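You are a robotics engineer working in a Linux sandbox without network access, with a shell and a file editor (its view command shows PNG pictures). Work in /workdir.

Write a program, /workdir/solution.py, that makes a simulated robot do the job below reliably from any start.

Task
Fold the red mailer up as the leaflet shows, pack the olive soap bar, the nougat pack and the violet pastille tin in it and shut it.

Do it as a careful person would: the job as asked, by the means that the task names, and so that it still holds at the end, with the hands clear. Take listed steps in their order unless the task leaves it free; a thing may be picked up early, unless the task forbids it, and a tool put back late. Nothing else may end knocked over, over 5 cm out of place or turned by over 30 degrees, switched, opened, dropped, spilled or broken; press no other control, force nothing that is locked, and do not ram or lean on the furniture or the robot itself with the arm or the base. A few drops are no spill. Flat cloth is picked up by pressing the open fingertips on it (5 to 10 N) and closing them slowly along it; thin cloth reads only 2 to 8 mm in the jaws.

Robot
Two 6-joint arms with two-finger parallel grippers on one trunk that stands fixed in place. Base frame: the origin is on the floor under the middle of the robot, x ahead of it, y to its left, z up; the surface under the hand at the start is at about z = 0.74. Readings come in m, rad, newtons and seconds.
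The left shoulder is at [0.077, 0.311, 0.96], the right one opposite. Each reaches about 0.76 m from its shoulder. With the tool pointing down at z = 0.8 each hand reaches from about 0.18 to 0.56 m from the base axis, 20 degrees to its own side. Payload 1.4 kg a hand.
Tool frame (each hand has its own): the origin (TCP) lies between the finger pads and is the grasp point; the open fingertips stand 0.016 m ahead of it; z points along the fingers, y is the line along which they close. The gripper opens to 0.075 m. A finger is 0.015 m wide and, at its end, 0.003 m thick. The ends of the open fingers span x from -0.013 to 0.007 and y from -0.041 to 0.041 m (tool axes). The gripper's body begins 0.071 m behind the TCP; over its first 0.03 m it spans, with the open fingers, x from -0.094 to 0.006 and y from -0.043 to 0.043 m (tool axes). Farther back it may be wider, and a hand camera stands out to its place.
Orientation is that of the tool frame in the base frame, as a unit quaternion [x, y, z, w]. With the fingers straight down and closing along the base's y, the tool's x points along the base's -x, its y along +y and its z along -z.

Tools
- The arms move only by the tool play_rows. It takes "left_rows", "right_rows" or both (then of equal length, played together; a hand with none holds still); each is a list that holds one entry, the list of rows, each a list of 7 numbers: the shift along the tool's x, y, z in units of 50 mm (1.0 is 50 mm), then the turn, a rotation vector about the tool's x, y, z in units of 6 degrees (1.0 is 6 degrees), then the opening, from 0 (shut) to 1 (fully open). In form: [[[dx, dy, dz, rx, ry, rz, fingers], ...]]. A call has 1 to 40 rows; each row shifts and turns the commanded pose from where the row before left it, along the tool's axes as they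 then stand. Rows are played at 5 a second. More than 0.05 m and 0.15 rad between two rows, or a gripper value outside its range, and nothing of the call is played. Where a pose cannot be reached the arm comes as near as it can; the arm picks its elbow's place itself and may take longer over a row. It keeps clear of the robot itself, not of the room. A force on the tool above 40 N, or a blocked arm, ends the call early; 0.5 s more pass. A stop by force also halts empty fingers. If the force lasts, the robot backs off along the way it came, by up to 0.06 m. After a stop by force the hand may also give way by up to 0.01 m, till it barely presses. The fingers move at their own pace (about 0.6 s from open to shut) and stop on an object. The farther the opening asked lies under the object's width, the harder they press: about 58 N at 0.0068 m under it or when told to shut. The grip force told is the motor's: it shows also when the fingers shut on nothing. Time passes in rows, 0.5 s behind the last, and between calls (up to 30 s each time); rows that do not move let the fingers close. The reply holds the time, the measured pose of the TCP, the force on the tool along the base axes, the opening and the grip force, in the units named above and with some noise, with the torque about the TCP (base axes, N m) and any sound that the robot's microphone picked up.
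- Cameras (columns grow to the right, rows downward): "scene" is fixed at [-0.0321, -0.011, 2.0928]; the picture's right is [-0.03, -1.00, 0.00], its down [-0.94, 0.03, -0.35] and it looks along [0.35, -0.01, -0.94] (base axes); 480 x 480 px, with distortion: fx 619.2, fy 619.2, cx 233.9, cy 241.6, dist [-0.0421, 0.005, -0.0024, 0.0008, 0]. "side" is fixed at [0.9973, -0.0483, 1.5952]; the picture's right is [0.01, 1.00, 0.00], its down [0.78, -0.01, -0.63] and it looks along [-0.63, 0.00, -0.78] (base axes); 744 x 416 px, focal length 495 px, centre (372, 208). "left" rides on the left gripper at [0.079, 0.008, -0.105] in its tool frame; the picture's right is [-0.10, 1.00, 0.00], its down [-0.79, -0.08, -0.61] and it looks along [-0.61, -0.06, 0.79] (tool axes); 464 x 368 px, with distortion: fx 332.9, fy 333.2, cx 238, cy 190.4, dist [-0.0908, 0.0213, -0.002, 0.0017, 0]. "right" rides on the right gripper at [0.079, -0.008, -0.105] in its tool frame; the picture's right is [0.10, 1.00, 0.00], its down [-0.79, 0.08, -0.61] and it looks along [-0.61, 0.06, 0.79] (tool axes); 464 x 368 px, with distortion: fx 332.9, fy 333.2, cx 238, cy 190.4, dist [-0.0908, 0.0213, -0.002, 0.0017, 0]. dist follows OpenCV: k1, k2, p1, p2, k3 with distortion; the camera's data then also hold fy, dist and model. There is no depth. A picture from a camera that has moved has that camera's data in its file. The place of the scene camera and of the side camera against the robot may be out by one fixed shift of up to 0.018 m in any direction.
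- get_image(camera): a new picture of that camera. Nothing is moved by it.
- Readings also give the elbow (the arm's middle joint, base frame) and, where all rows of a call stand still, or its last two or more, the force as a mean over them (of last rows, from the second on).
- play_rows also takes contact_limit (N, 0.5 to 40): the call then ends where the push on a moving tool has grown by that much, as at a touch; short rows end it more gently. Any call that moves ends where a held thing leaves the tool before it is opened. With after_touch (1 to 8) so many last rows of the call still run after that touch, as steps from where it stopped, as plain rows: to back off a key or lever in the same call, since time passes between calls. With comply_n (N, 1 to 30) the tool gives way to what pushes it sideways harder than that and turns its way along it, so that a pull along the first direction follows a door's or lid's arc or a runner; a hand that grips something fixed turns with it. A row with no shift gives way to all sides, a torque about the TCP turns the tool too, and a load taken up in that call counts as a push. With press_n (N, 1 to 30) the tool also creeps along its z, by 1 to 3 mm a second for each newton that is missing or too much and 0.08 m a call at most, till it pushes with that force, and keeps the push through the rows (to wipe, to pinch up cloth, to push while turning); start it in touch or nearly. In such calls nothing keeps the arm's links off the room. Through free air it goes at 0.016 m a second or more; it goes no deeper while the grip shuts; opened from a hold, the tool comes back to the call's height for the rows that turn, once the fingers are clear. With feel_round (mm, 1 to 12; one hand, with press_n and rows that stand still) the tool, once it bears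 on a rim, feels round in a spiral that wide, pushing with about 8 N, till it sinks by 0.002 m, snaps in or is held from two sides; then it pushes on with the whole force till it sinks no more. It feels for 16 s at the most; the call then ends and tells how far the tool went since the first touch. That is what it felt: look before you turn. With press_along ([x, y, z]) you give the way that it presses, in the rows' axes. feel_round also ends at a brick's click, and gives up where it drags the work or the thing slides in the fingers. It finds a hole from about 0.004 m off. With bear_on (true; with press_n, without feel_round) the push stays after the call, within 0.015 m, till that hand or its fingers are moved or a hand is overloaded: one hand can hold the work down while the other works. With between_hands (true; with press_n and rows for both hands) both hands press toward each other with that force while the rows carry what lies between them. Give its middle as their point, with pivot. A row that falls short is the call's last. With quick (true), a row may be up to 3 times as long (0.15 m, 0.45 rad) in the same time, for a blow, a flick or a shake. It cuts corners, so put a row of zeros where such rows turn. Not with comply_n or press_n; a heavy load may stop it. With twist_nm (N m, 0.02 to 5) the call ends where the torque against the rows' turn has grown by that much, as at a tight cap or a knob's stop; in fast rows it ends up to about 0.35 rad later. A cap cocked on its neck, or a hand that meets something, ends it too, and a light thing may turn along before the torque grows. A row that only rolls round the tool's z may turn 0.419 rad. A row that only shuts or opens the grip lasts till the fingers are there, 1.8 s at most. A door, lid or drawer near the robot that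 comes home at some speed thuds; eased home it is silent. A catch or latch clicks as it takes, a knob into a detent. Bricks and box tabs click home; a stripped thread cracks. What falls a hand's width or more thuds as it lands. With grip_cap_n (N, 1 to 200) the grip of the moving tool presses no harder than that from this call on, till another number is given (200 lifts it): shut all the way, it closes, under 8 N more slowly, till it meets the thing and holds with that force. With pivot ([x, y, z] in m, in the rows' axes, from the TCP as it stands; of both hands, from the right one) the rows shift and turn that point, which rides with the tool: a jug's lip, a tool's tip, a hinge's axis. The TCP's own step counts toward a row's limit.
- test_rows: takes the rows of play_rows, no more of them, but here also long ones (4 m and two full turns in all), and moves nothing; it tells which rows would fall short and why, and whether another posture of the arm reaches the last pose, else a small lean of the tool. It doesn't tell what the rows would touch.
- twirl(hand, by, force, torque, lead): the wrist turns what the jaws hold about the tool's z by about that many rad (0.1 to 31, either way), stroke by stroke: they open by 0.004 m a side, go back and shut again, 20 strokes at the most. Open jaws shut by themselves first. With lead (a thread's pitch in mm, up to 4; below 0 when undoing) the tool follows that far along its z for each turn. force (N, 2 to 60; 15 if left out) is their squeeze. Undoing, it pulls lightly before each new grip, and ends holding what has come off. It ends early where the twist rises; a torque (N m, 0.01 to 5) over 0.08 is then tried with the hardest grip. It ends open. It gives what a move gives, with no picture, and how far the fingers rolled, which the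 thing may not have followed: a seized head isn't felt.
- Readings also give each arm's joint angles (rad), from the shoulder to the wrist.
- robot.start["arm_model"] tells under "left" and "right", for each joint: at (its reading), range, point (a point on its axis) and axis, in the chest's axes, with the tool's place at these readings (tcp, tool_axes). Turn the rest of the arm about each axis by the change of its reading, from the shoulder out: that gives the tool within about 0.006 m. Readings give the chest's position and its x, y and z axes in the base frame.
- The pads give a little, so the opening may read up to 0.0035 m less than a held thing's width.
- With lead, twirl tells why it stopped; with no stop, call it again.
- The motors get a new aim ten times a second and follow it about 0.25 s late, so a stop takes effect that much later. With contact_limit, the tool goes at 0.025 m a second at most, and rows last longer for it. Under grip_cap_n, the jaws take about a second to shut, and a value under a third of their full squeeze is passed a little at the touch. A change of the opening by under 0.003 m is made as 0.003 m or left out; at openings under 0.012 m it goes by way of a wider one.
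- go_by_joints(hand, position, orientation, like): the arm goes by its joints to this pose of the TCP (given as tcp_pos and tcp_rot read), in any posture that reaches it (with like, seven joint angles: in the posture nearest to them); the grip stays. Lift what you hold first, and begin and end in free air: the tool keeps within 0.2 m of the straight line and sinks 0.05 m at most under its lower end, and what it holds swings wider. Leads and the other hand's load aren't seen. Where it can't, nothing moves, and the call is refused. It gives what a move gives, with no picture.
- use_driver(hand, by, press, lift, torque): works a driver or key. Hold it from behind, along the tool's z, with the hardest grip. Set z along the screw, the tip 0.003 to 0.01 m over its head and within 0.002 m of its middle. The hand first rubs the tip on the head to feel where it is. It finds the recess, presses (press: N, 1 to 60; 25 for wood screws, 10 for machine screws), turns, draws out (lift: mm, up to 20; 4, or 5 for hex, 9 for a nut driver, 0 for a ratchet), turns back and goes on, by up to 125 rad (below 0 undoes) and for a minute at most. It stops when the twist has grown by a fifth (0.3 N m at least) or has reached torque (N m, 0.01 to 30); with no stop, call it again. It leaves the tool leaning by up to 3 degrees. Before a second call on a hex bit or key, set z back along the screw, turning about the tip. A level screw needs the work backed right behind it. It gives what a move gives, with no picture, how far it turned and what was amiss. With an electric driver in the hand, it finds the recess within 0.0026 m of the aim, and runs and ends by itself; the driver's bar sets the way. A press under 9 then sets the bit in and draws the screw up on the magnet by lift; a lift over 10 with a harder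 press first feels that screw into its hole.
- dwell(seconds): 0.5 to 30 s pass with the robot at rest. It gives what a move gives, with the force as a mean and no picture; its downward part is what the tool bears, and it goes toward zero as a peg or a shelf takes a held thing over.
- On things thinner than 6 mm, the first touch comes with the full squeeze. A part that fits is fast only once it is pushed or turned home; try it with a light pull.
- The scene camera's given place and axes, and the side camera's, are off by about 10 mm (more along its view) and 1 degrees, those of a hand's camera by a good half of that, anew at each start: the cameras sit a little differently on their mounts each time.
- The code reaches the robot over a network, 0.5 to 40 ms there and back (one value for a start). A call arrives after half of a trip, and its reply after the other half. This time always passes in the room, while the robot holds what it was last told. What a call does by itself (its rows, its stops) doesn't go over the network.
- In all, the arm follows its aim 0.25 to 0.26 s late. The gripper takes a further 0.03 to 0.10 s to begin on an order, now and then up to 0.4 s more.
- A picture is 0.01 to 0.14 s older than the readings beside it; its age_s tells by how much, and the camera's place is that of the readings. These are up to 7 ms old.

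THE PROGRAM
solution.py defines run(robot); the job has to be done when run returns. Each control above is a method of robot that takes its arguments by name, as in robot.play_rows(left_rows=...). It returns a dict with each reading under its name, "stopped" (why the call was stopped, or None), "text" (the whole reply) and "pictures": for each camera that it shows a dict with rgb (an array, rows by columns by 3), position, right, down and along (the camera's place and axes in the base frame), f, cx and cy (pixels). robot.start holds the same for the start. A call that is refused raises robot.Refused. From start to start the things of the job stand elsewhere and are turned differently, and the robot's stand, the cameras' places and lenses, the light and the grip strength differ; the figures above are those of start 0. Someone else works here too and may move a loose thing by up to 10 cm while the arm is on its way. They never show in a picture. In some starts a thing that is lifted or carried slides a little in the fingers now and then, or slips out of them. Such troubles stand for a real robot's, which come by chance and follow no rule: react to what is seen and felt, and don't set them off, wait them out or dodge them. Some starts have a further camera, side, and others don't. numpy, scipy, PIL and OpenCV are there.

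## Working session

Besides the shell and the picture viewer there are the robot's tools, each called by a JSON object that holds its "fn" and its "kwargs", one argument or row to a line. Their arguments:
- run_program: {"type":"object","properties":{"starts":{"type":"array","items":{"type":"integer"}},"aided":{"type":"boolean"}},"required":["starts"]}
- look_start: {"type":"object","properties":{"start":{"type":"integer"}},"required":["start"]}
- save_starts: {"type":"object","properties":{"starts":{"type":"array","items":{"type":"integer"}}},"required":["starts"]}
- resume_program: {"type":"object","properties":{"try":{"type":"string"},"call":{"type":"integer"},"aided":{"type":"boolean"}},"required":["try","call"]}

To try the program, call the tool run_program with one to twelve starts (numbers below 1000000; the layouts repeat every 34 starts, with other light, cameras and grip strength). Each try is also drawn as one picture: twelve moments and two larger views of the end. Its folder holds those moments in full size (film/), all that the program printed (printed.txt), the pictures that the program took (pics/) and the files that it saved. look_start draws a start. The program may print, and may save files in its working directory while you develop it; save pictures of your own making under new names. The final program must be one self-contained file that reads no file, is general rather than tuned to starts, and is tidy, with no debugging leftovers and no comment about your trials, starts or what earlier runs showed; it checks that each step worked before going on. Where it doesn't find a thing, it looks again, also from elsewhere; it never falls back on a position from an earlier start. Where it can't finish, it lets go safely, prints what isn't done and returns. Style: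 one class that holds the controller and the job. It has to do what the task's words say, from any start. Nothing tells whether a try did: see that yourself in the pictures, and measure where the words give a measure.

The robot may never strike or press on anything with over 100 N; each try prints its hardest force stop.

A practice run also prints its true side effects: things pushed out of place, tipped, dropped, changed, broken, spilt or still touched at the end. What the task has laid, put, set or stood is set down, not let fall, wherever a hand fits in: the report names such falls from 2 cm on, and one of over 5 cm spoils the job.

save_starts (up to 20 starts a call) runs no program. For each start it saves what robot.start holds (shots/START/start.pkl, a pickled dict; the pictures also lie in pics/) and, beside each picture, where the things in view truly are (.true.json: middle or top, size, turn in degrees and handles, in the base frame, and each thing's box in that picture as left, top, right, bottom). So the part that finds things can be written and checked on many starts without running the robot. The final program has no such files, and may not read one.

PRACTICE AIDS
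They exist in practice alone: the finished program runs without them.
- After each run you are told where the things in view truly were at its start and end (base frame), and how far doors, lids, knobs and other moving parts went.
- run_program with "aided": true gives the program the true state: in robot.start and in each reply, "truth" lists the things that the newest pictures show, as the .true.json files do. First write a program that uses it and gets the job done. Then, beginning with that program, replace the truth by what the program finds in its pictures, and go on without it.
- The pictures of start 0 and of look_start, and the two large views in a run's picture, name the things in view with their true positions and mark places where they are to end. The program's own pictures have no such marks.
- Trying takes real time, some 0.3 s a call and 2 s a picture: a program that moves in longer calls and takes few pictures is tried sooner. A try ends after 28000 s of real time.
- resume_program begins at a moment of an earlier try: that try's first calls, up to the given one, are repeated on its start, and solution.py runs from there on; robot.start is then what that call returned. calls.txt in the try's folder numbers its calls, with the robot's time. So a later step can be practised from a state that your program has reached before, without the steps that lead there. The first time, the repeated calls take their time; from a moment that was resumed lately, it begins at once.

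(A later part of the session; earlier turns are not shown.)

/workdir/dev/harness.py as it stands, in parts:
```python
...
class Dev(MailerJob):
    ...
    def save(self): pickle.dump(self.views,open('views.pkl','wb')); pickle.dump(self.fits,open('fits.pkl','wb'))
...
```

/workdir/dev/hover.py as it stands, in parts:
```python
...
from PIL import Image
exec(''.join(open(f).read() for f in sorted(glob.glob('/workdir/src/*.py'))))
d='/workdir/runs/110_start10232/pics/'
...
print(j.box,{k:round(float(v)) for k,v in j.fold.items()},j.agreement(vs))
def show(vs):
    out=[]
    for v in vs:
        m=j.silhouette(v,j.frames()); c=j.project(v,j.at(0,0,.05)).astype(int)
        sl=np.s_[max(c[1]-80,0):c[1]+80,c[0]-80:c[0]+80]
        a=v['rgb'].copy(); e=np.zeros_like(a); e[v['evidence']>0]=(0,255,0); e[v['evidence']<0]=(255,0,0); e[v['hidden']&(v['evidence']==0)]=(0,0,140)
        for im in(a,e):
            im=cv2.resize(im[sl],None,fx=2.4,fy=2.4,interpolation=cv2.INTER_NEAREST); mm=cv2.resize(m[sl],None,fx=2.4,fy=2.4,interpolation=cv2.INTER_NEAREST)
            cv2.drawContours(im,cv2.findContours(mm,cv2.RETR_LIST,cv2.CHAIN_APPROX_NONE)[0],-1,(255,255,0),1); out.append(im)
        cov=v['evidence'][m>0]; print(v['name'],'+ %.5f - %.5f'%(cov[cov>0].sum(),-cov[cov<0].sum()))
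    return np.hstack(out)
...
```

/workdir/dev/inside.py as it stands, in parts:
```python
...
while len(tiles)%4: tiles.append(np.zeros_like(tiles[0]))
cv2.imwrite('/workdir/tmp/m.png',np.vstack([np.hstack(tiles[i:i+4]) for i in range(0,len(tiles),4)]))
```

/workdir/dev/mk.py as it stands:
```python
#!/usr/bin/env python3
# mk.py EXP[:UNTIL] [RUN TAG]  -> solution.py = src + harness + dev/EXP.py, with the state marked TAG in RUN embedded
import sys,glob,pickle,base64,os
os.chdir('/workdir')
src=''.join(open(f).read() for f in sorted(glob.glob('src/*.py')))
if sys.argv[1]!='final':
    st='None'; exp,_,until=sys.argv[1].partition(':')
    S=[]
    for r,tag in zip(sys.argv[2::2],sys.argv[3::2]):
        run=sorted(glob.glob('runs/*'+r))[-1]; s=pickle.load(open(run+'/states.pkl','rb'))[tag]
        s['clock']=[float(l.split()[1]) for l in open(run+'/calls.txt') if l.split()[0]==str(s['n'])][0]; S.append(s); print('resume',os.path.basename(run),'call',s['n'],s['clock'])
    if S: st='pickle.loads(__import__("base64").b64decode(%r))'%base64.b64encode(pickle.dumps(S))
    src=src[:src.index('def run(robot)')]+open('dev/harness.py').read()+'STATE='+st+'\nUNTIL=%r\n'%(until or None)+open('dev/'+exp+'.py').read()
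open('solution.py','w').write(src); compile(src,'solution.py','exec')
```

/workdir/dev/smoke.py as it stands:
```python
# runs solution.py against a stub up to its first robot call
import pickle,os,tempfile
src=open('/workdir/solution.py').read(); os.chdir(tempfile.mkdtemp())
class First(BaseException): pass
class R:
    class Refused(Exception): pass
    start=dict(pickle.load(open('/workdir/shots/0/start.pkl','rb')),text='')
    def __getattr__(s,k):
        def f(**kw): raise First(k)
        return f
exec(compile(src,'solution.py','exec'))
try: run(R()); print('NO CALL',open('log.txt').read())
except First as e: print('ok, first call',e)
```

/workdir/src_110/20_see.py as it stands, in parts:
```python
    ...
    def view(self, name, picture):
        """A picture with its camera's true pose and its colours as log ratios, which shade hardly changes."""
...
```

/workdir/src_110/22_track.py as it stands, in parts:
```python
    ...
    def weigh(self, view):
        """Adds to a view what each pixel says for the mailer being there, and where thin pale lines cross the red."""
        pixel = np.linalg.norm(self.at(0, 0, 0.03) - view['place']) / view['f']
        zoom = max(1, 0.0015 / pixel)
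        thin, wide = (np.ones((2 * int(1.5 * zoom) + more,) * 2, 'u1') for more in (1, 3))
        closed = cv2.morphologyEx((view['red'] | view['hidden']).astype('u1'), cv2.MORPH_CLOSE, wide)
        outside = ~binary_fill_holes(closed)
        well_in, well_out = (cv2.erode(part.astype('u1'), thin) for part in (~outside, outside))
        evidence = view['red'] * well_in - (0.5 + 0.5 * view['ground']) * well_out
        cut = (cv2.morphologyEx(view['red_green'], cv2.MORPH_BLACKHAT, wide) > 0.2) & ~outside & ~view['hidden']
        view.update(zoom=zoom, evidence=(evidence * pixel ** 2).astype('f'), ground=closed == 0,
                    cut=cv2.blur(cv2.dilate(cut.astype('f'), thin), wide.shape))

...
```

View /workdir/tmp/m.png

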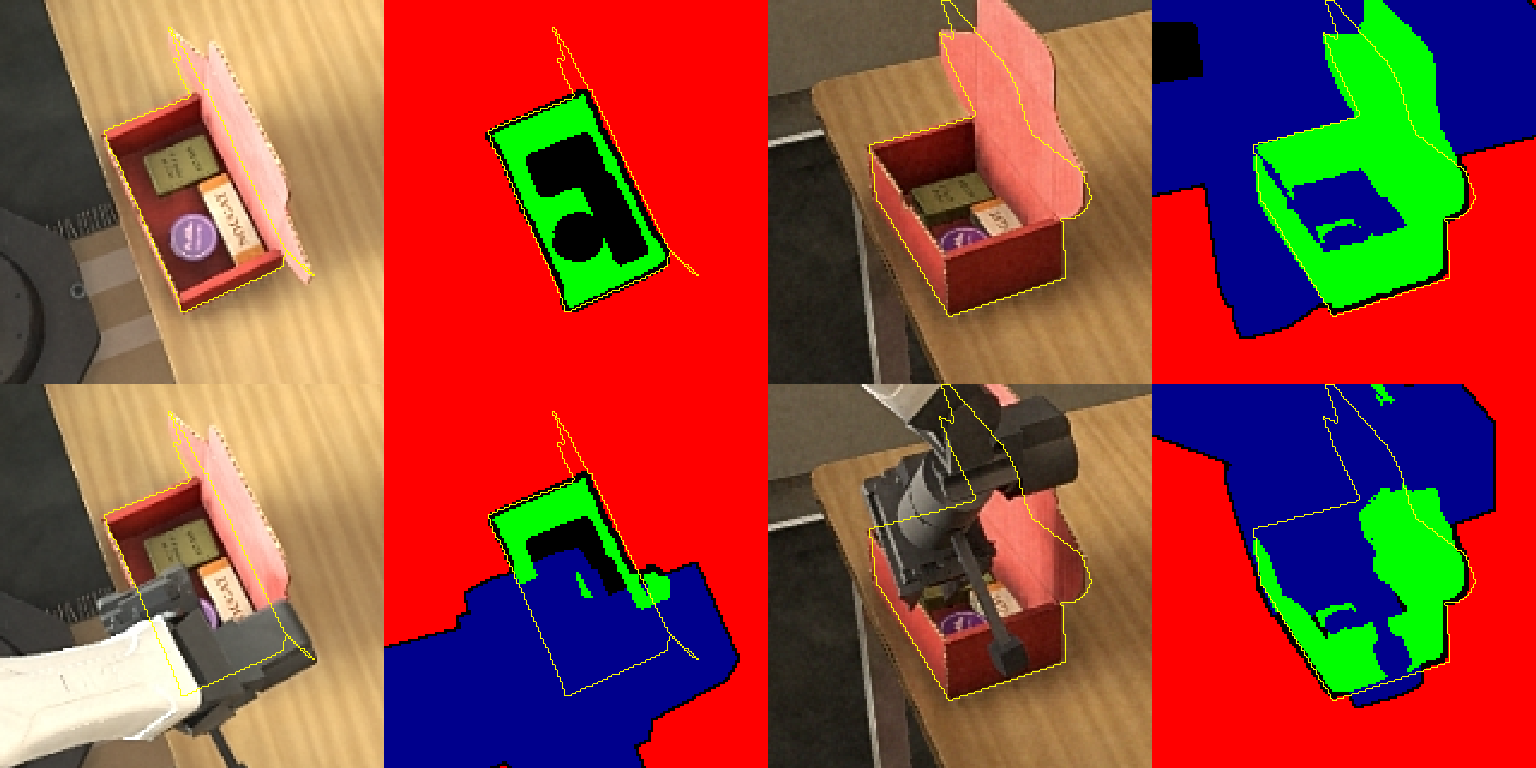

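```bash
cd /workdir && export OMP_NUM_THREADS=1 && cat > dev/glare.py <<'EOF'
import glob,os,numpy as np,cv2
from PIL import Image
def cls(f):
    rgb=np.array(Image.open(f).convert('RGB')); light=cv2.GaussianBlur(rgb.astype('f'),(0,0),.6)+4
    rg,gb=np.log(light[...,0]/light[...,1]),np.log(light[...,1]/light[...,2])
    pink=(rg>.36)&(gb>-.05)&(light[...,0]>190)
    red=(pink|(rg>.56)&(gb>-.2))&(rg-gb>.3)
    new=(light[...,0]>245)&(rg>.2)&(gb>-.05)&(rg-gb>.13)&~red
    return rgb,light,rg,gb,red,new
if __name__=='__main__':
    rgb,light,rg,gb,red,new=cls('/workdir/runs/110_start10232/pics/559_scene.png')
    for y in range(205,300,12):
        print(y,[(tuple(rgb[y,x]),round(float(rg[y,x]),2),round(float(gb[y,x]),2)) for x in (int(222+(y-205)*.47),int(222+(y-205)*.47)+40)])
    res=[]
    for r in sorted(glob.glob('/workdir/runs/110_*')+glob.glob('/workdir/runs/103_*')+glob.glob('/workdir/runs/08[56]_*')):
        for c in('scene','side','left','right'):
            fs=sorted(glob.glob(r+f'/pics/*_{c}.png'))
            best=max(((cv2.erode(cls(f)[5].astype('u1'),np.ones((3,3),'u1')).sum(),f) for f in fs[::max(1,len(fs)//14)]),default=(0,''))
            res.append(best)
    res.sort(reverse=True)
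    for n,f in res[:24]: print(n,f[14:])
    tiles=[]
    for n,f in res[:12]:
        rgb,*_,red,new=cls(f); o=rgb.copy(); o[red]=(120,0,0); o[new]=(0,255,0)
        tiles.append(np.hstack([cv2.resize(i,(300,250),interpolation=cv2.INTER_AREA) for i in(rgb,o)]))
    Image.fromarray(np.vstack([np.hstack(tiles[i:i+3]) for i in range(0,12,3)])).save('/workdir/tmp/m.png')
EOF
python3 dev/glare.py | sed 's/np.uint8//g'
```

```text
205 [(((242), (196), (150)), 0.2, 0.25), (((248), (204), (132)), 0.19, 0.42)]
217 [(((255), (213), (199)), 0.19, 0.07), (((227), (185), (120)), 0.2, 0.42)]
229 [(((255), (210), (195)), 0.2, 0.07), (((196), (157), (102)), 0.22, 0.42)]
241 [(((252), (199), (185)), 0.23, 0.07), (((170), (133), (86)), 0.24, 0.42)]
253 [(((249), (194), (181)), 0.24, 0.07), (((166), (128), (84)), 0.25, 0.4)]
265 [(((246), (193), (180)), 0.23, 0.07), (((167), (130), (85)), 0.24, 0.41)]
277 [(((255), (209), (187)), 0.22, 0.13), (((177), (141), (95)), 0.22, 0.38)]
289 [(((210), (156), (121)), 0.26, 0.23), (((205), (167), (109)), 0.2, 0.41)]
19790 085_start3408/pics/477_left.png
4658 110_start10233/pics/240_left.png
4004 103_start10233/pics/434_left.png
2455 103_start10233/pics/485_right.png
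1970 110_start10232/pics/261_scene.png
1224 103_start10205/pics/217_side.png
520 110_start10233/pics/272_right.png
464 086_start6814/pics/006_left.png
354 085_start3432/pics/030_right.png
335 103_start10233/pics/275_scene.png
327 110_start10233/pics/316_scene.png
248 110_start10232/pics/332_right.png
171 103_start10232/pics/216_right.png
167 110_start13623/pics/264_side.png
69 085_start3432/pics/373_left.png
68 085_start3418/pics/496_left.png
45 103_start10232/pics/237_scene.png
38 085_start3428/pics/099_side.png
35 103_start10212/pics/606_left.png
30 086_start6805/pics/638_right.png
22 110_start10232/pics/660_left.png
17 110_start13625/pics/357_left.png
16 110_start13627/pics/399_side.png
13 086_start6811/pics/564_scene.png
```

View /workdir/tmp/m.png

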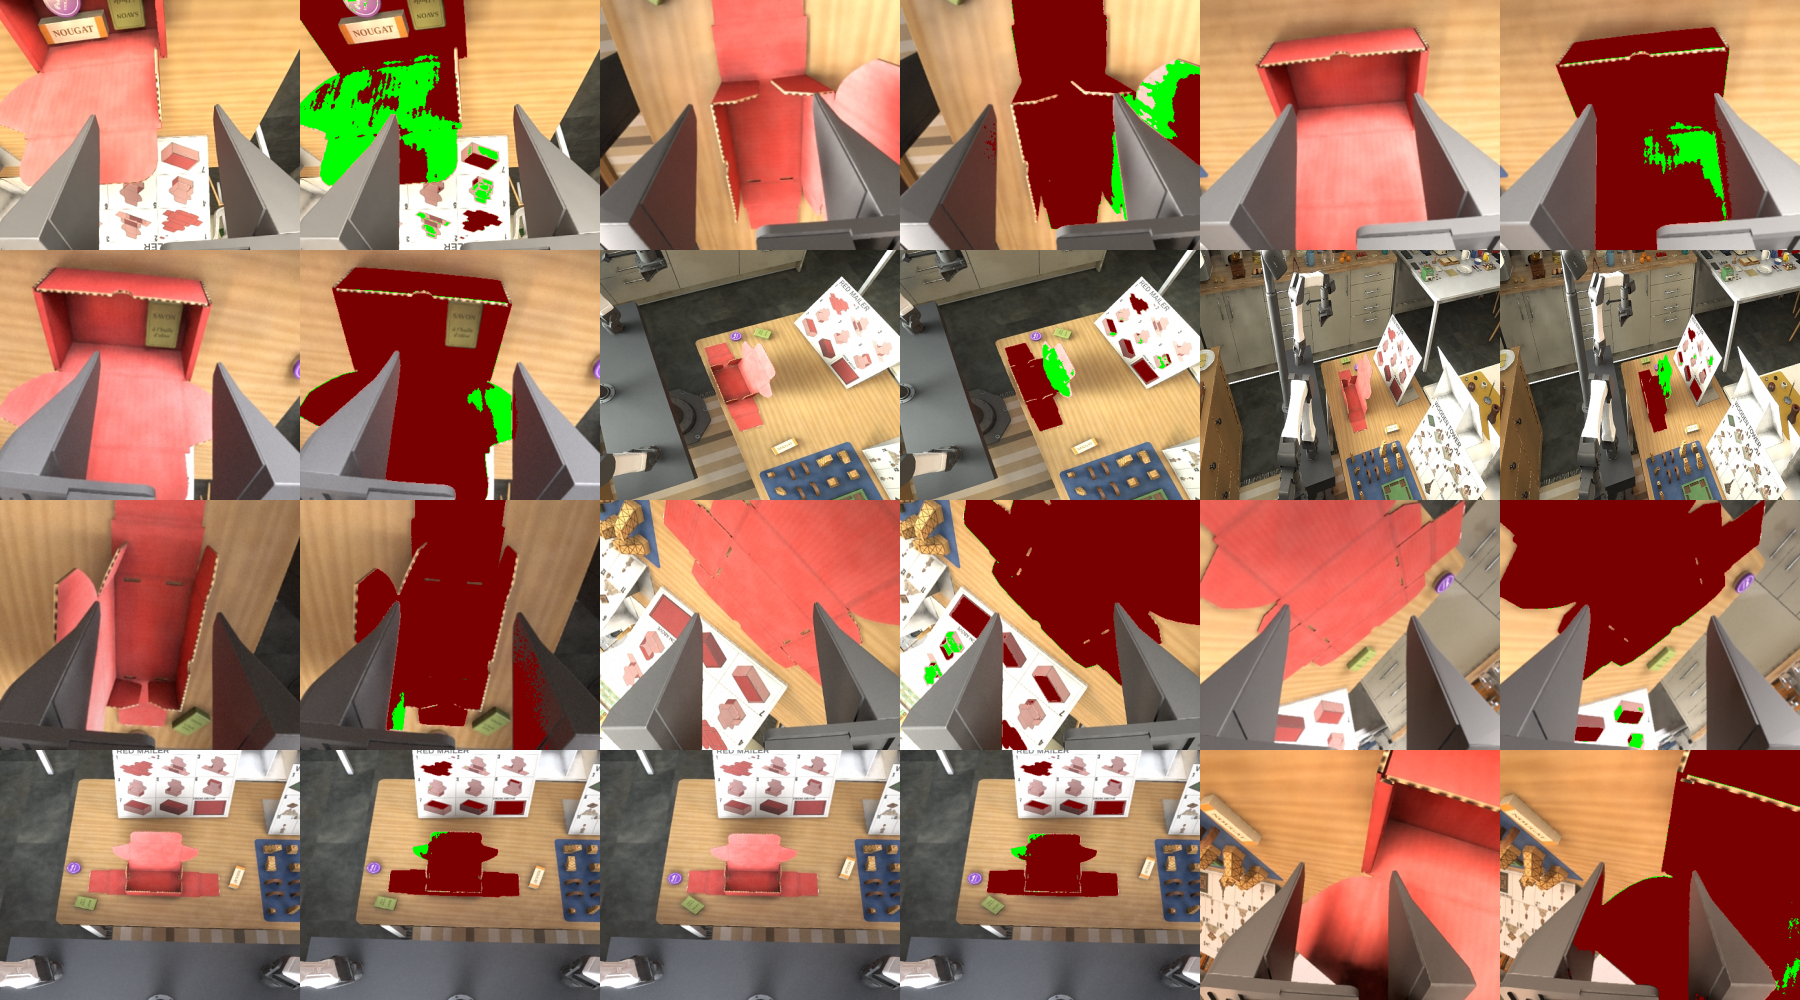

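```bash
cd /workdir && export OMP_NUM_THREADS=1 && python3 - <<'EOF'
s=open('dev/glare.py').read()
s=s.replace("new=(light[...,0]>245)&(rg>.2)&(gb>-.05)&(rg-gb>.13)&~red","new=(cv2.morphologyEx(((light[...,0]>225)&(rg>.15)&(gb>-.05)&(rg-gb>.09)&~red).astype('u1'),cv2.MORPH_OPEN,np.ones((3,3),'u1'))>0)")
s=s.replace("res[:12]","res[6:30]").replace("range(0,12,3)","range(0,24,4)").replace("tiles[i:i+3]","tiles[i:i+4]").replace("(300,250)","(240,200)").replace("res[:24]","res[:34]")
open('dev/glare.py','w').write(s)
EOF
python3 dev/glare.py | sed 's/np.uint8//g' | tail -34 | paste - - 
```

```text
21216 085_start3408/pics/477_left.png	6272 110_start10233/pics/240_left.png
5473 103_start10233/pics/246_left.png	3508 110_start10232/pics/261_scene.png
2531 103_start10233/pics/485_right.png	1517 103_start10205/pics/217_side.png
1188 086_start6814/pics/006_left.png	1017 110_start10232/pics/034_right.png
966 103_start10202/pics/052_left.png	929 110_start13623/pics/545_right.png
858 085_start3432/pics/474_left.png	813 085_start3432/pics/030_right.png
710 110_start10233/pics/029_right.png	701 103_start10232/pics/203_scene.png
641 110_start10232/pics/123_left.png	511 103_start10218/pics/416_left.png
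495 086_start6805/pics/638_right.png	437 085_start3428/pics/099_side.png
416 103_start10232/pics/083_right.png	393 110_start10233/pics/316_scene.png
391 103_start10233/pics/275_scene.png	383 086_start6811/pics/564_scene.png
350 110_start13623/pics/264_side.png	336 086_start6811/pics/561_right.png
332 086_start6812/pics/150_scene.png	314 103_start10212/pics/606_left.png
310 086_start6819/pics/230_side.png	301 085_start3432/pics/181_scene.png
264 110_start13625/pics/357_left.png	222 110_start13627/pics/069_side.png
216 110_start13625/pics/546_side.png	171 085_start3418/pics/496_left.png
155 110_start13630/pics/472_scene.png	147 110_start13630/pics/509_right.png
```

View /workdir/tmp/m.png

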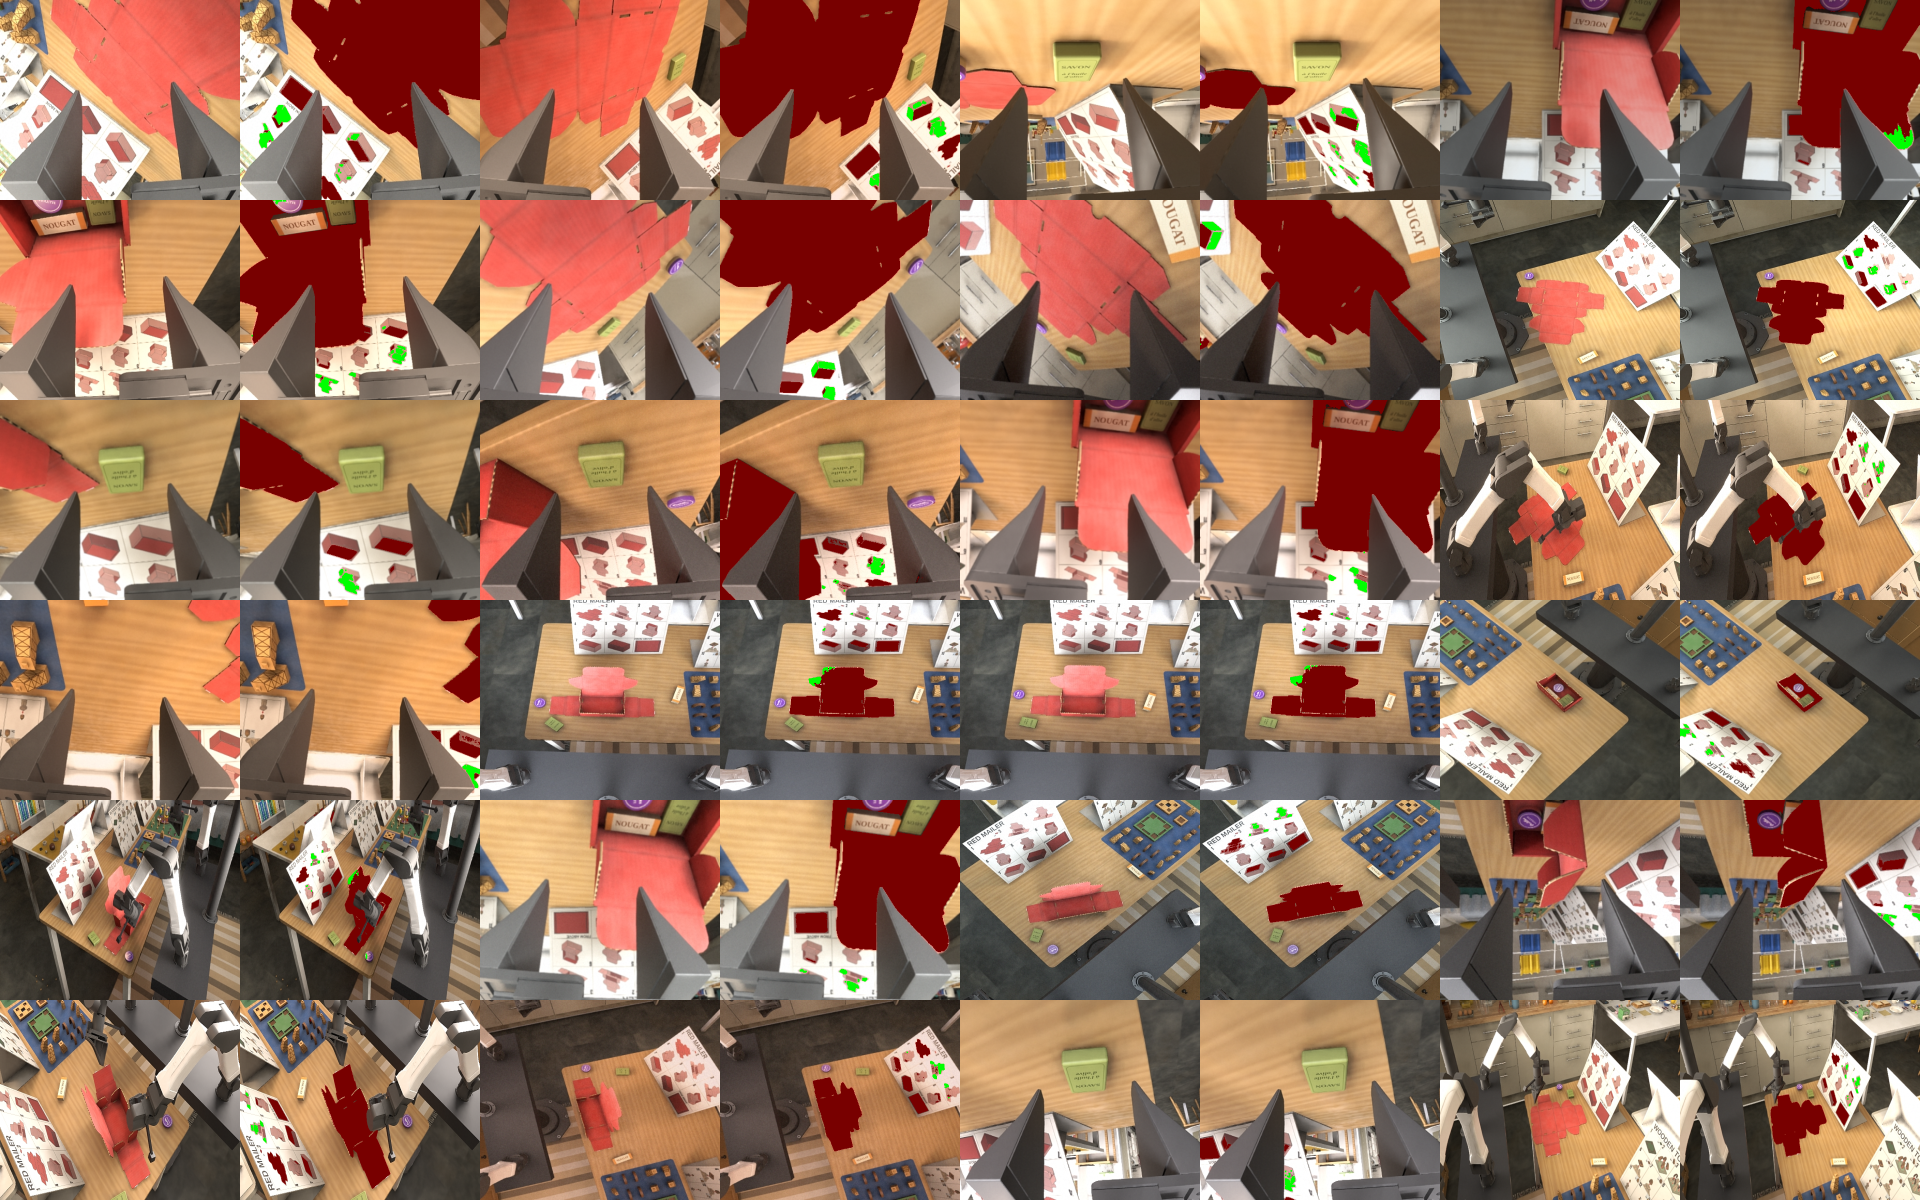

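```bash
cd /workdir && export OMP_NUM_THREADS=1 && cat dev/ed.py && python3 - <<'EOF'
p='src/22_track.py'; s=open(p).read()
a='''        """Adds to a view what each pixel says for the mailer being there, and where thin pale lines cross the red."""
'''
b='''        """Adds to a view what each pixel says for the mailer being there, and where thin pale lines cross the red.

        Where the robot is in the way, or glare has bleached the red to a pale pink, a pixel says nothing."""
'''
assert s.count(a)==1; s=s.replace(a,b)
a='''        closed = cv2.morphologyEx((view['red'] | view['hidden']).astype('u1'), cv2.MORPH_CLOSE, wide)
'''
b='''        red_green, green_blue, _ = view['tones']
        pale = (view['light'][..., 0] > 225) & (red_green > np.maximum(green_blue + 0.09, 0.15)) & (green_blue > -0.05)
        bleached = cv2.morphologyEx((pale & ~view['red']).astype('u1'), cv2.MORPH_OPEN, np.ones((3, 3), 'u1')) > 0
        closed = cv2.morphologyEx((view['red'] | view['hidden'] | bleached).astype('u1'), cv2.MORPH_CLOSE, wide)
'''
assert s.count(a)==1; s=s.replace(a,b)
open(p,'w').write(s)
EOF
python3 dev/hover.py; grep -n "weigh(" src/*.py
```

```text
import re,os
os.chdir('/workdir')
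import glob
def sub(a,b,n=1):
    fs=[f for f in sorted(glob.glob('src/*.py')) if a in open(f).read()]; assert fs and (n==0 or sum(open(f).read().count(a) for f in fs)==1),('sub',len(fs),a)
    for f in fs: t=open(f).read(); open(f,'w').write(t.replace(a,b))
def fn(name,new):
    for f in sorted(glob.glob('src/*.py')):
        t=open(f).read(); m=re.search(r'^(    @staticmethod\n)?    def %s\(.*?(?=\n\n    (def |@static|# ---)|\n*\Z|\n\n\ndef run)'%name,t,re.S|re.M)
        if m: open(f,'w').write(t[:m.start()]+new.strip('\n')+t[m.end():] if new else t[:m.start()].rstrip('\n')+t[m.end():]); return
    assert 0,name
[ 0.40631565 -0.12579844  3.7848015 ] {'floor': 0, 'front': 90, 'back': 89, 'lid': -1, 'flap': 0, 'left front ear': 90, 'left back ear': 90, 'left outer': 90, 'left top': 90, 'left inner': 90, 'left wing': 15, 'right front ear': 90, 'right back ear': 90, 'right outer': 90, 'right top': 90, 'right inner': 90, 'right wing': -2} 0.8869707
scene + 0.01144 - 0.00188
side + 0.02784 - 0.00043
as expected 0.87183636
scene + 0.00685 - 0.00109
side + 0.01543 - 0.00039
[ 0.4034732  -0.12486933  4.88738045] 0.93951225
src/22_track.py:74:    def weigh(self, view):
src/22_track.py:95:            self.weigh(view)
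```

View /workdir/tmp/m.png

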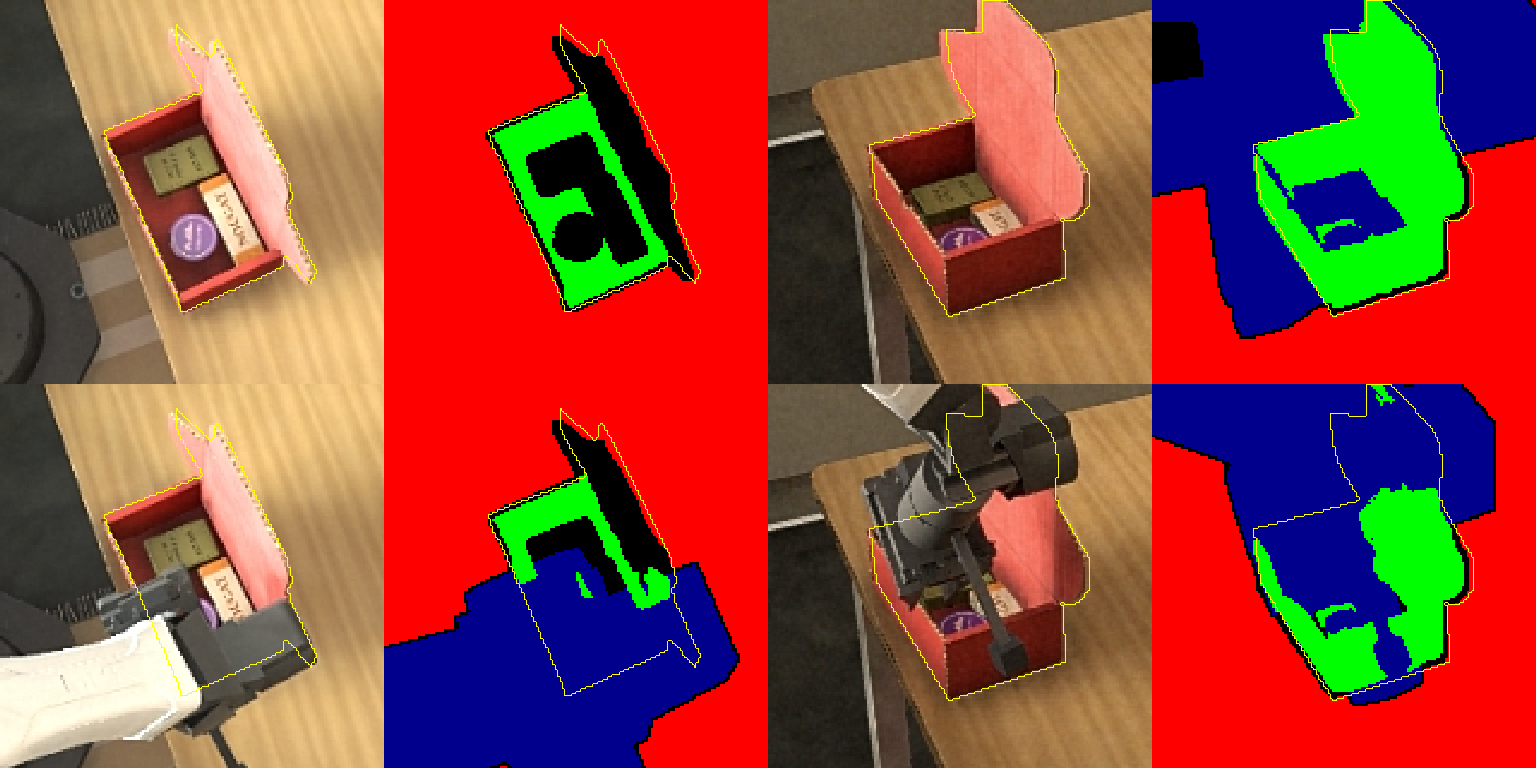

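```bash
cd /workdir && export OMP_NUM_THREADS=1 && sed -e "s#/workdir/src/\*.py#/workdir/src_110/*.py#" -e "s#^def show#j.fold.update({'lid':0,'left wing':0,'right wing':0})\ndef show#" dev/hover.py > tmp/hover_old.py && python3 tmp/hover_old.py | tail -4; python3 dev/mk.py final && python3 dev/smoke.py && awk 'length>120' solution.py | wc -l && wc -l solution.py && cp -r src src_111 && cp solution.py tmp/final_111.py
```

```text
as expected 0.73922175
scene + 0.00637 - 0.00301
side + 0.01544 - 0.00022
the mailer does not look as it should
ok, first call play_rows
0
2322 solution.py
```

{"fn": "run_program", "kwargs": {
  "starts": [17001,17003,17005,17009,17011,17012,17013,17014,17018,17031,17032,17033]
}}

```text
start 17001: the program ran to its end; ended at 1244 s after 591 calls; force stops 0; side effects: none; picture: runs/111_start17001/film.png
truly, at the start (base frame, m): red mailer middle [0.401, 0.063, 0.741], turned -62.0 degrees; olive soap bar middle [0.581, 0.275, 0.748], turned -79.0 degrees; red mailer inside top [0.405, 0.065, 0.743], turned -62.0 degrees; nougat pack middle [0.292, -0.176, 0.748], turned 31.0 degrees; violet pastille tin middle [0.424, 0.339, 0.748], turned -101.0 degrees; red mailer left inner wall middle [0.311, 0.236, 0.741], turned to 0.0 degrees (shut 90.0, open 0.0); red mailer front wall middle [0.326, 0.024, 0.741], turned to 0.0 degrees (shut 90.0, open 0.0); red mailer left wall top middle [0.327, 0.205, 0.741], turned to 0.0 degrees (shut 90.0, open 0.0); red mailer left outer wall middle [0.343, 0.174, 0.741], turned to -0.0 degrees (shut 90.0, open 0.0); red mailer right front ear middle [0.379, -0.076, 0.741], turned to -0.0 degrees (shut 90.0, open 0.0); red mailer left back ear middle [0.423, 0.203, 0.741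], turned to 0.0 degrees (shut 90.0, open 0.0); red mailer left front ear middle [0.274, 0.125, 0.741], turned to -0.0 degrees (shut 90.0, open 0.0); red mailer right outer wall middle [0.459, -0.047, 0.741], turned to -0.0 degrees (shut 90.0, open 0.0); red mailer left lid wing middle [0.503, 0.235, 0.741], turned to 0.0 degrees (shut 90.0, open 0.0); red mailer right wall top middle [0.475, -0.078, 0.741], turned to 0.0 degrees (shut 90.0, open 0.0); red mailer back wall middle [0.477, 0.103, 0.741], turned to -0.0 degrees (shut 90.0, open 0.0)
truly, at the end (base frame, m): red mailer middle [0.407, 0.047, 0.741], turned -78.0 degrees; red mailer left wall top middle [0.389, 0.136, 0.805], turned to 84.8 degrees (shut 90.0, open 0.0); red mailer left outer wall middle [0.388, 0.139, 0.773], turned to 89.6 degrees (shut 90.0, open 0.0); red mailer left inner wall middle [0.39, 0.132, 0.774], turned to 94.5 degrees (shut 90.0, open 0.0); red mailer left lid wing middle [0.392, 0.127, 0.779], turned to 91.5 degrees (shut 90.0, open 0.0); small tower leg middle [0.299, -0.446, 0.766], turned 0.0 degrees; small tower leg middle [0.305, -0.383, 0.766], turned 90.0 degrees
truly, parts that move: red mailer left inner wall turns from 90 (shut) to 0 (open) degrees: 0 at the start, 0 to 116.7 on the way, 94.5 at the end; red mailer front wall turns from 90 (shut) to 0 (open) degrees: 0 at the start, -1.7 to 145.6 on the way, 89.4 at the end; red mailer left wall top turns from 90 (shut) to 0 (open) degrees: 0 at the start, -0.2 to 98.2 on the way, 84.8 at the end; red mailer left outer wall turns from 90 (shut) to 0 (open) degrees: -0 at the start, -0 to 90.4 on the way, 89.6 at the end; red mailer right front ear turns from 90 (shut) to 0 (open) degrees: -0 at the start,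 -20.9 to 150.5 on the way, 89.5 at the end; red mailer left back ear turns from 90 (shut) to 0 (open) degrees: 0 at the start, -25.1 to 146.8 on the way, 89.5 at the end; red mailer left front ear turns from 90 (shut) to 0 (open) degrees: -0 at the start, -20.9 to 155.9 on the way, 89.5 at the end; red mailer right outer wall turns from 90 (shut) to 0 (open) degrees: -0 at the start, -0 to 90.8 on the way, 89.6 at the end
While packing the nougat pack: stopped in row 8 (right hand): the held thing left the tool; the commanded pose is now the measured one
The mailer is folded, packed and shut.

start 17003: the program ran to its end; ended at 1312 s after 618 calls; force stops 0; side effects: none; picture: runs/111_start17003/film.png
truly, at the start (base frame, m): red mailer middle [0.46, -0.189, 0.741], turned 24.0 degrees; olive soap bar middle [0.378, 0.127, 0.748], turned 115.0 degrees; red mailer inside top [0.458, -0.185, 0.743], turned 24.0 degrees; nougat pack middle [0.558, -0.375, 0.748], turned -121.0 degrees; violet pastille tin middle [0.677, 0.062, 0.748], turned -92.0 degrees; red mailer left wall top middle [0.314, -0.255, 0.741], turned to -0.0 degrees (shut 90.0, open 0.0); red mailer left outer wall middle [0.346, -0.24, 0.741], turned to -0.0 degrees (shut 90.0, open 0.0); red mailer left inner wall middle [0.283, -0.269, 0.741], turned to -0.0 degrees (shut 90.0, open 0.0); red mailer left back ear middle [0.321, -0.159, 0.741], turned to 0.0 degrees (shut 90.0, open 0.0); red mailer left front ear middle [0.391, -0.312, 0.741], turned to -0.0 degrees (shut 90.0, open 0.0); red mailer left lid wing middle [0.294, -0.078, 0.741], turned to 0.0 degrees (shut 90.0, open 0.0); red mailer back wall middle [0.424, -0.111, 0.741], turned to -0.0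 degrees (shut 90.0, open 0.0); red mailer front wall middle [0.495, -0.267, 0.741], turned to 0.0 degrees (shut 90.0, open 0.0); red mailer lid middle [0.39, -0.035, 0.741], turned to -0.0 degrees (shut 90.0, open 0.0); small tower leg middle [0.349, -0.464, 0.766], turned -90.0 degrees; tower arch middle [0.418, -0.485, 0.762], turned -90.0 degrees
truly, at the end (base frame, m): small tower leg middle [0.349, -0.464, 0.766], turned -90.0 degrees; small tower leg middle [0.355, -0.533, 0.766], turned 90.0 degrees; tower arch middle [0.418, -0.485, 0.762], turned -90.0 degrees; small tower leg middle [0.349, -0.596, 0.766], turned 0.0 degrees; tower arch middle [0.418, -0.57, 0.762], turned -90.0 degrees; tower arch middle [0.47, -0.485, 0.762], turned -90.0 degrees; small tower leg middle [0.349, -0.653, 0.766], turned -90.0 degrees; tower arch middle [0.47, -0.57, 0.762], turned -90.0 degrees; large tower leg middle [0.547, -0.481, 0.773], turned 180.0 degrees; narrow tower shaft middle [0.39, -0.71, 0.761], turned -90.0 degrees; large tower leg middle [0.537, -0.567, 0.773], turned -90.0 degrees; red mailer right wall top middle [0.397, -0.125, 0.804], turned to 90.6 degrees (shut 90.0, open 0.0); red mailer right outer wall middle [0.398, -0.129, 0.773], turned to 89.6 degrees (shut 90.0, open 0.0); red mailer right inner wall middle [0.396, -0.122, 0.773], turned to 88.7 degrees (shut 90.0, open 0.0); large tower leg middle [0.62, -0.491, 0.773], turned 0.0 degrees; large tower leg middle [0.62, -0.567, 0.773], turned -90.0 degrees
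truly, parts that move: red mailer left wall top turns from 90 (shut) to 0 (open) degrees: -0 at the start, -0.2 to 98.2 on the way, 85.6 at the end; red mailer left outer wall turns from 90 (shut) to 0 (open) degrees: -0 at the start, -0 to 90.4 on the way, 89.6 at the end; red mailer left inner wall turns from 90 (shut) to 0 (open) degrees: -0 at the start, -0 to 115.4 on the way, 93.7 at the end; red mailer left back ear turns from 90 (shut) to 0 (open) degrees: 0 at the start, -24.5 to 144.9 on the way, 89.5 at the end; red mailer left front ear turns from 90 (shut) to 0 (open) degrees: -0 at the start, -13.6 to 154.7 on the way, 89.5 at the end; red mailer left lid wing turns from 90 (shut) to 0 (open) degrees: 0 at the start, 0 to 147.4 on the way, 89.1 at the end; red mailer back wall turns from 90 (shut) to 0 (open) degrees: -0 at the start, -0 to 146.6 on the way, 91 at the end; red mailer front wall turns from 90 (shut) to 0 (open) degrees: 0 at the start, -2.5 to 143 on the way, 89.4 at the end
The mailer is folded, packed and shut.

start 17005: the program ran to its end; ended at 1168 s after 535 calls; force stops 0; side effects: none; picture: runs/111_start17005/film.png
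truly, at the start (base frame, m): red mailer middle [0.392, 0.013, 0.741], turned -108.0 degrees; olive soap bar middle [0.277, 0.232, 0.748], turned 5.0 degrees; red mailer inside top [0.396, 0.012, 0.743], turned -108.0 degrees; nougat pack middle [0.608, -0.23, 0.748], turned -93.0 degrees; violet pastille tin middle [0.335, 0.322, 0.748], turned 78.0 degrees; red mailer right front ear middle [0.277, -0.069, 0.741], turned to -0.0 degrees (shut 90.0, open 0.0); red mailer left front ear middle [0.348, 0.147, 0.741], turned to -0.0 degrees (shut 90.0, open 0.0); red mailer right outer wall middle [0.353, -0.106, 0.741], turned to -0.0 degrees (shut 90.0, open 0.0); red mailer right wall top middle [0.343, -0.139, 0.741], turned to 0.0 degrees (shut 90.0, open 0.0); red mailer right inner wall middle [0.332, -0.171, 0.741], turned to 0.0 degrees (shut 90.0, open 0.0); red mailer front wall middle [0.311, 0.04, 0.741], turned to 0.0 degrees (shut 90.0, open 0.0); red mailer left outer wall middle [0.431, 0.132, 0.741], turned to -0.0 degrees (shut 90.0, open 0.0); red mailer left wall top middle [0.442, 0.165, 0.741], turned to 0.0 degrees (shut 90.0, open 0.0); red mailer left inner wall middle [0.453, 0.198, 0.741], turned to 0.0 degrees (shut 90.0, open 0.0); red mailer right back ear middle [0.437, -0.121, 0.741], turned to 0.0 degrees (shut 90.0, open 0.0); small tower leg middle [0.299, -0.314, 0.766], turned -90.0 degrees
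truly, at the end (base frame, m): small tower leg middle [0.299, -0.446, 0.766], turned 0.0 degrees; small tower leg middle [0.305, -0.383, 0.766], turned 90.0 degrees; small tower leg middle [0.299, -0.503, 0.766], turned -90.0 degrees; tower arch middle [0.368, -0.42, 0.762], turned -90.0 degrees; small tower leg middle [0.299, -0.314, 0.766], turned -90.0 degrees; tower arch middle [0.368, -0.335, 0.762], turned -90.0 degrees; narrow tower shaft middle [0.34, -0.56, 0.761], turned -90.0 degrees; tower arch middle [0.42, -0.42, 0.762], turned -90.0 degrees; tower arch middle [0.42, -0.335, 0.762], turned -90.0 degrees; large tower leg middle [0.487, -0.417, 0.773], turned -90.0 degrees; large tower leg middle [0.497, -0.331, 0.773], turned 180.0 degrees; tower base middle [0.5, -0.555, 0.747], turned -90.0 degrees; large tower leg middle [0.57, -0.417, 0.773], turned -90.0 degrees; large tower leg middle [0.57, -0.341, 0.773], turned 0.0 degrees
truly, parts that move: red mailer right front ear turns from 90 (shut) to 0 (open) degrees: -0 at the start, -20.7 to 153 on the way, 89.5 at the end; red mailer left front ear turns from 90 (shut) to 0 (open) degrees: -0 at the start, -20.7 to 159.1 on the way, 89.5 at the end; red mailer right outer wall turns from 90 (shut) to 0 (open) degrees: -0 at the start, -0 to 90.6 on the way, 89.6 at the end; red mailer right wall top turns from 90 (shut) to 0 (open) degrees: 0 at the start, 0 to 97.8 on the way, 86.4 at the end; red mailer right inner wall turns from 90 (shut) to 0 (open) degrees: 0 at the start, 0 to 115.8 on the way, 92.9 at the end; red mailer front wall turns from 90 (shut) to 0 (open) degrees: 0 at the start, -3.1 to 145.5 on the way, 89.4 at the end; red mailer left outer wall turns from 90 (shut) to 0 (open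) degrees: -0 at the start, -0.3 to 90.4 on the way, 89.6 at the end; red mailer left wall top turns from 90 (shut) to 0 (open) degrees: 0 at the start, -0.2 to 98.2 on the way, 90.9 at the end
The mailer is folded, packed and shut.

start 17009: the program ran to its end; ended at 1198 s after 539 calls; force stops 0; side effects: none; picture: runs/111_start17009/film.png
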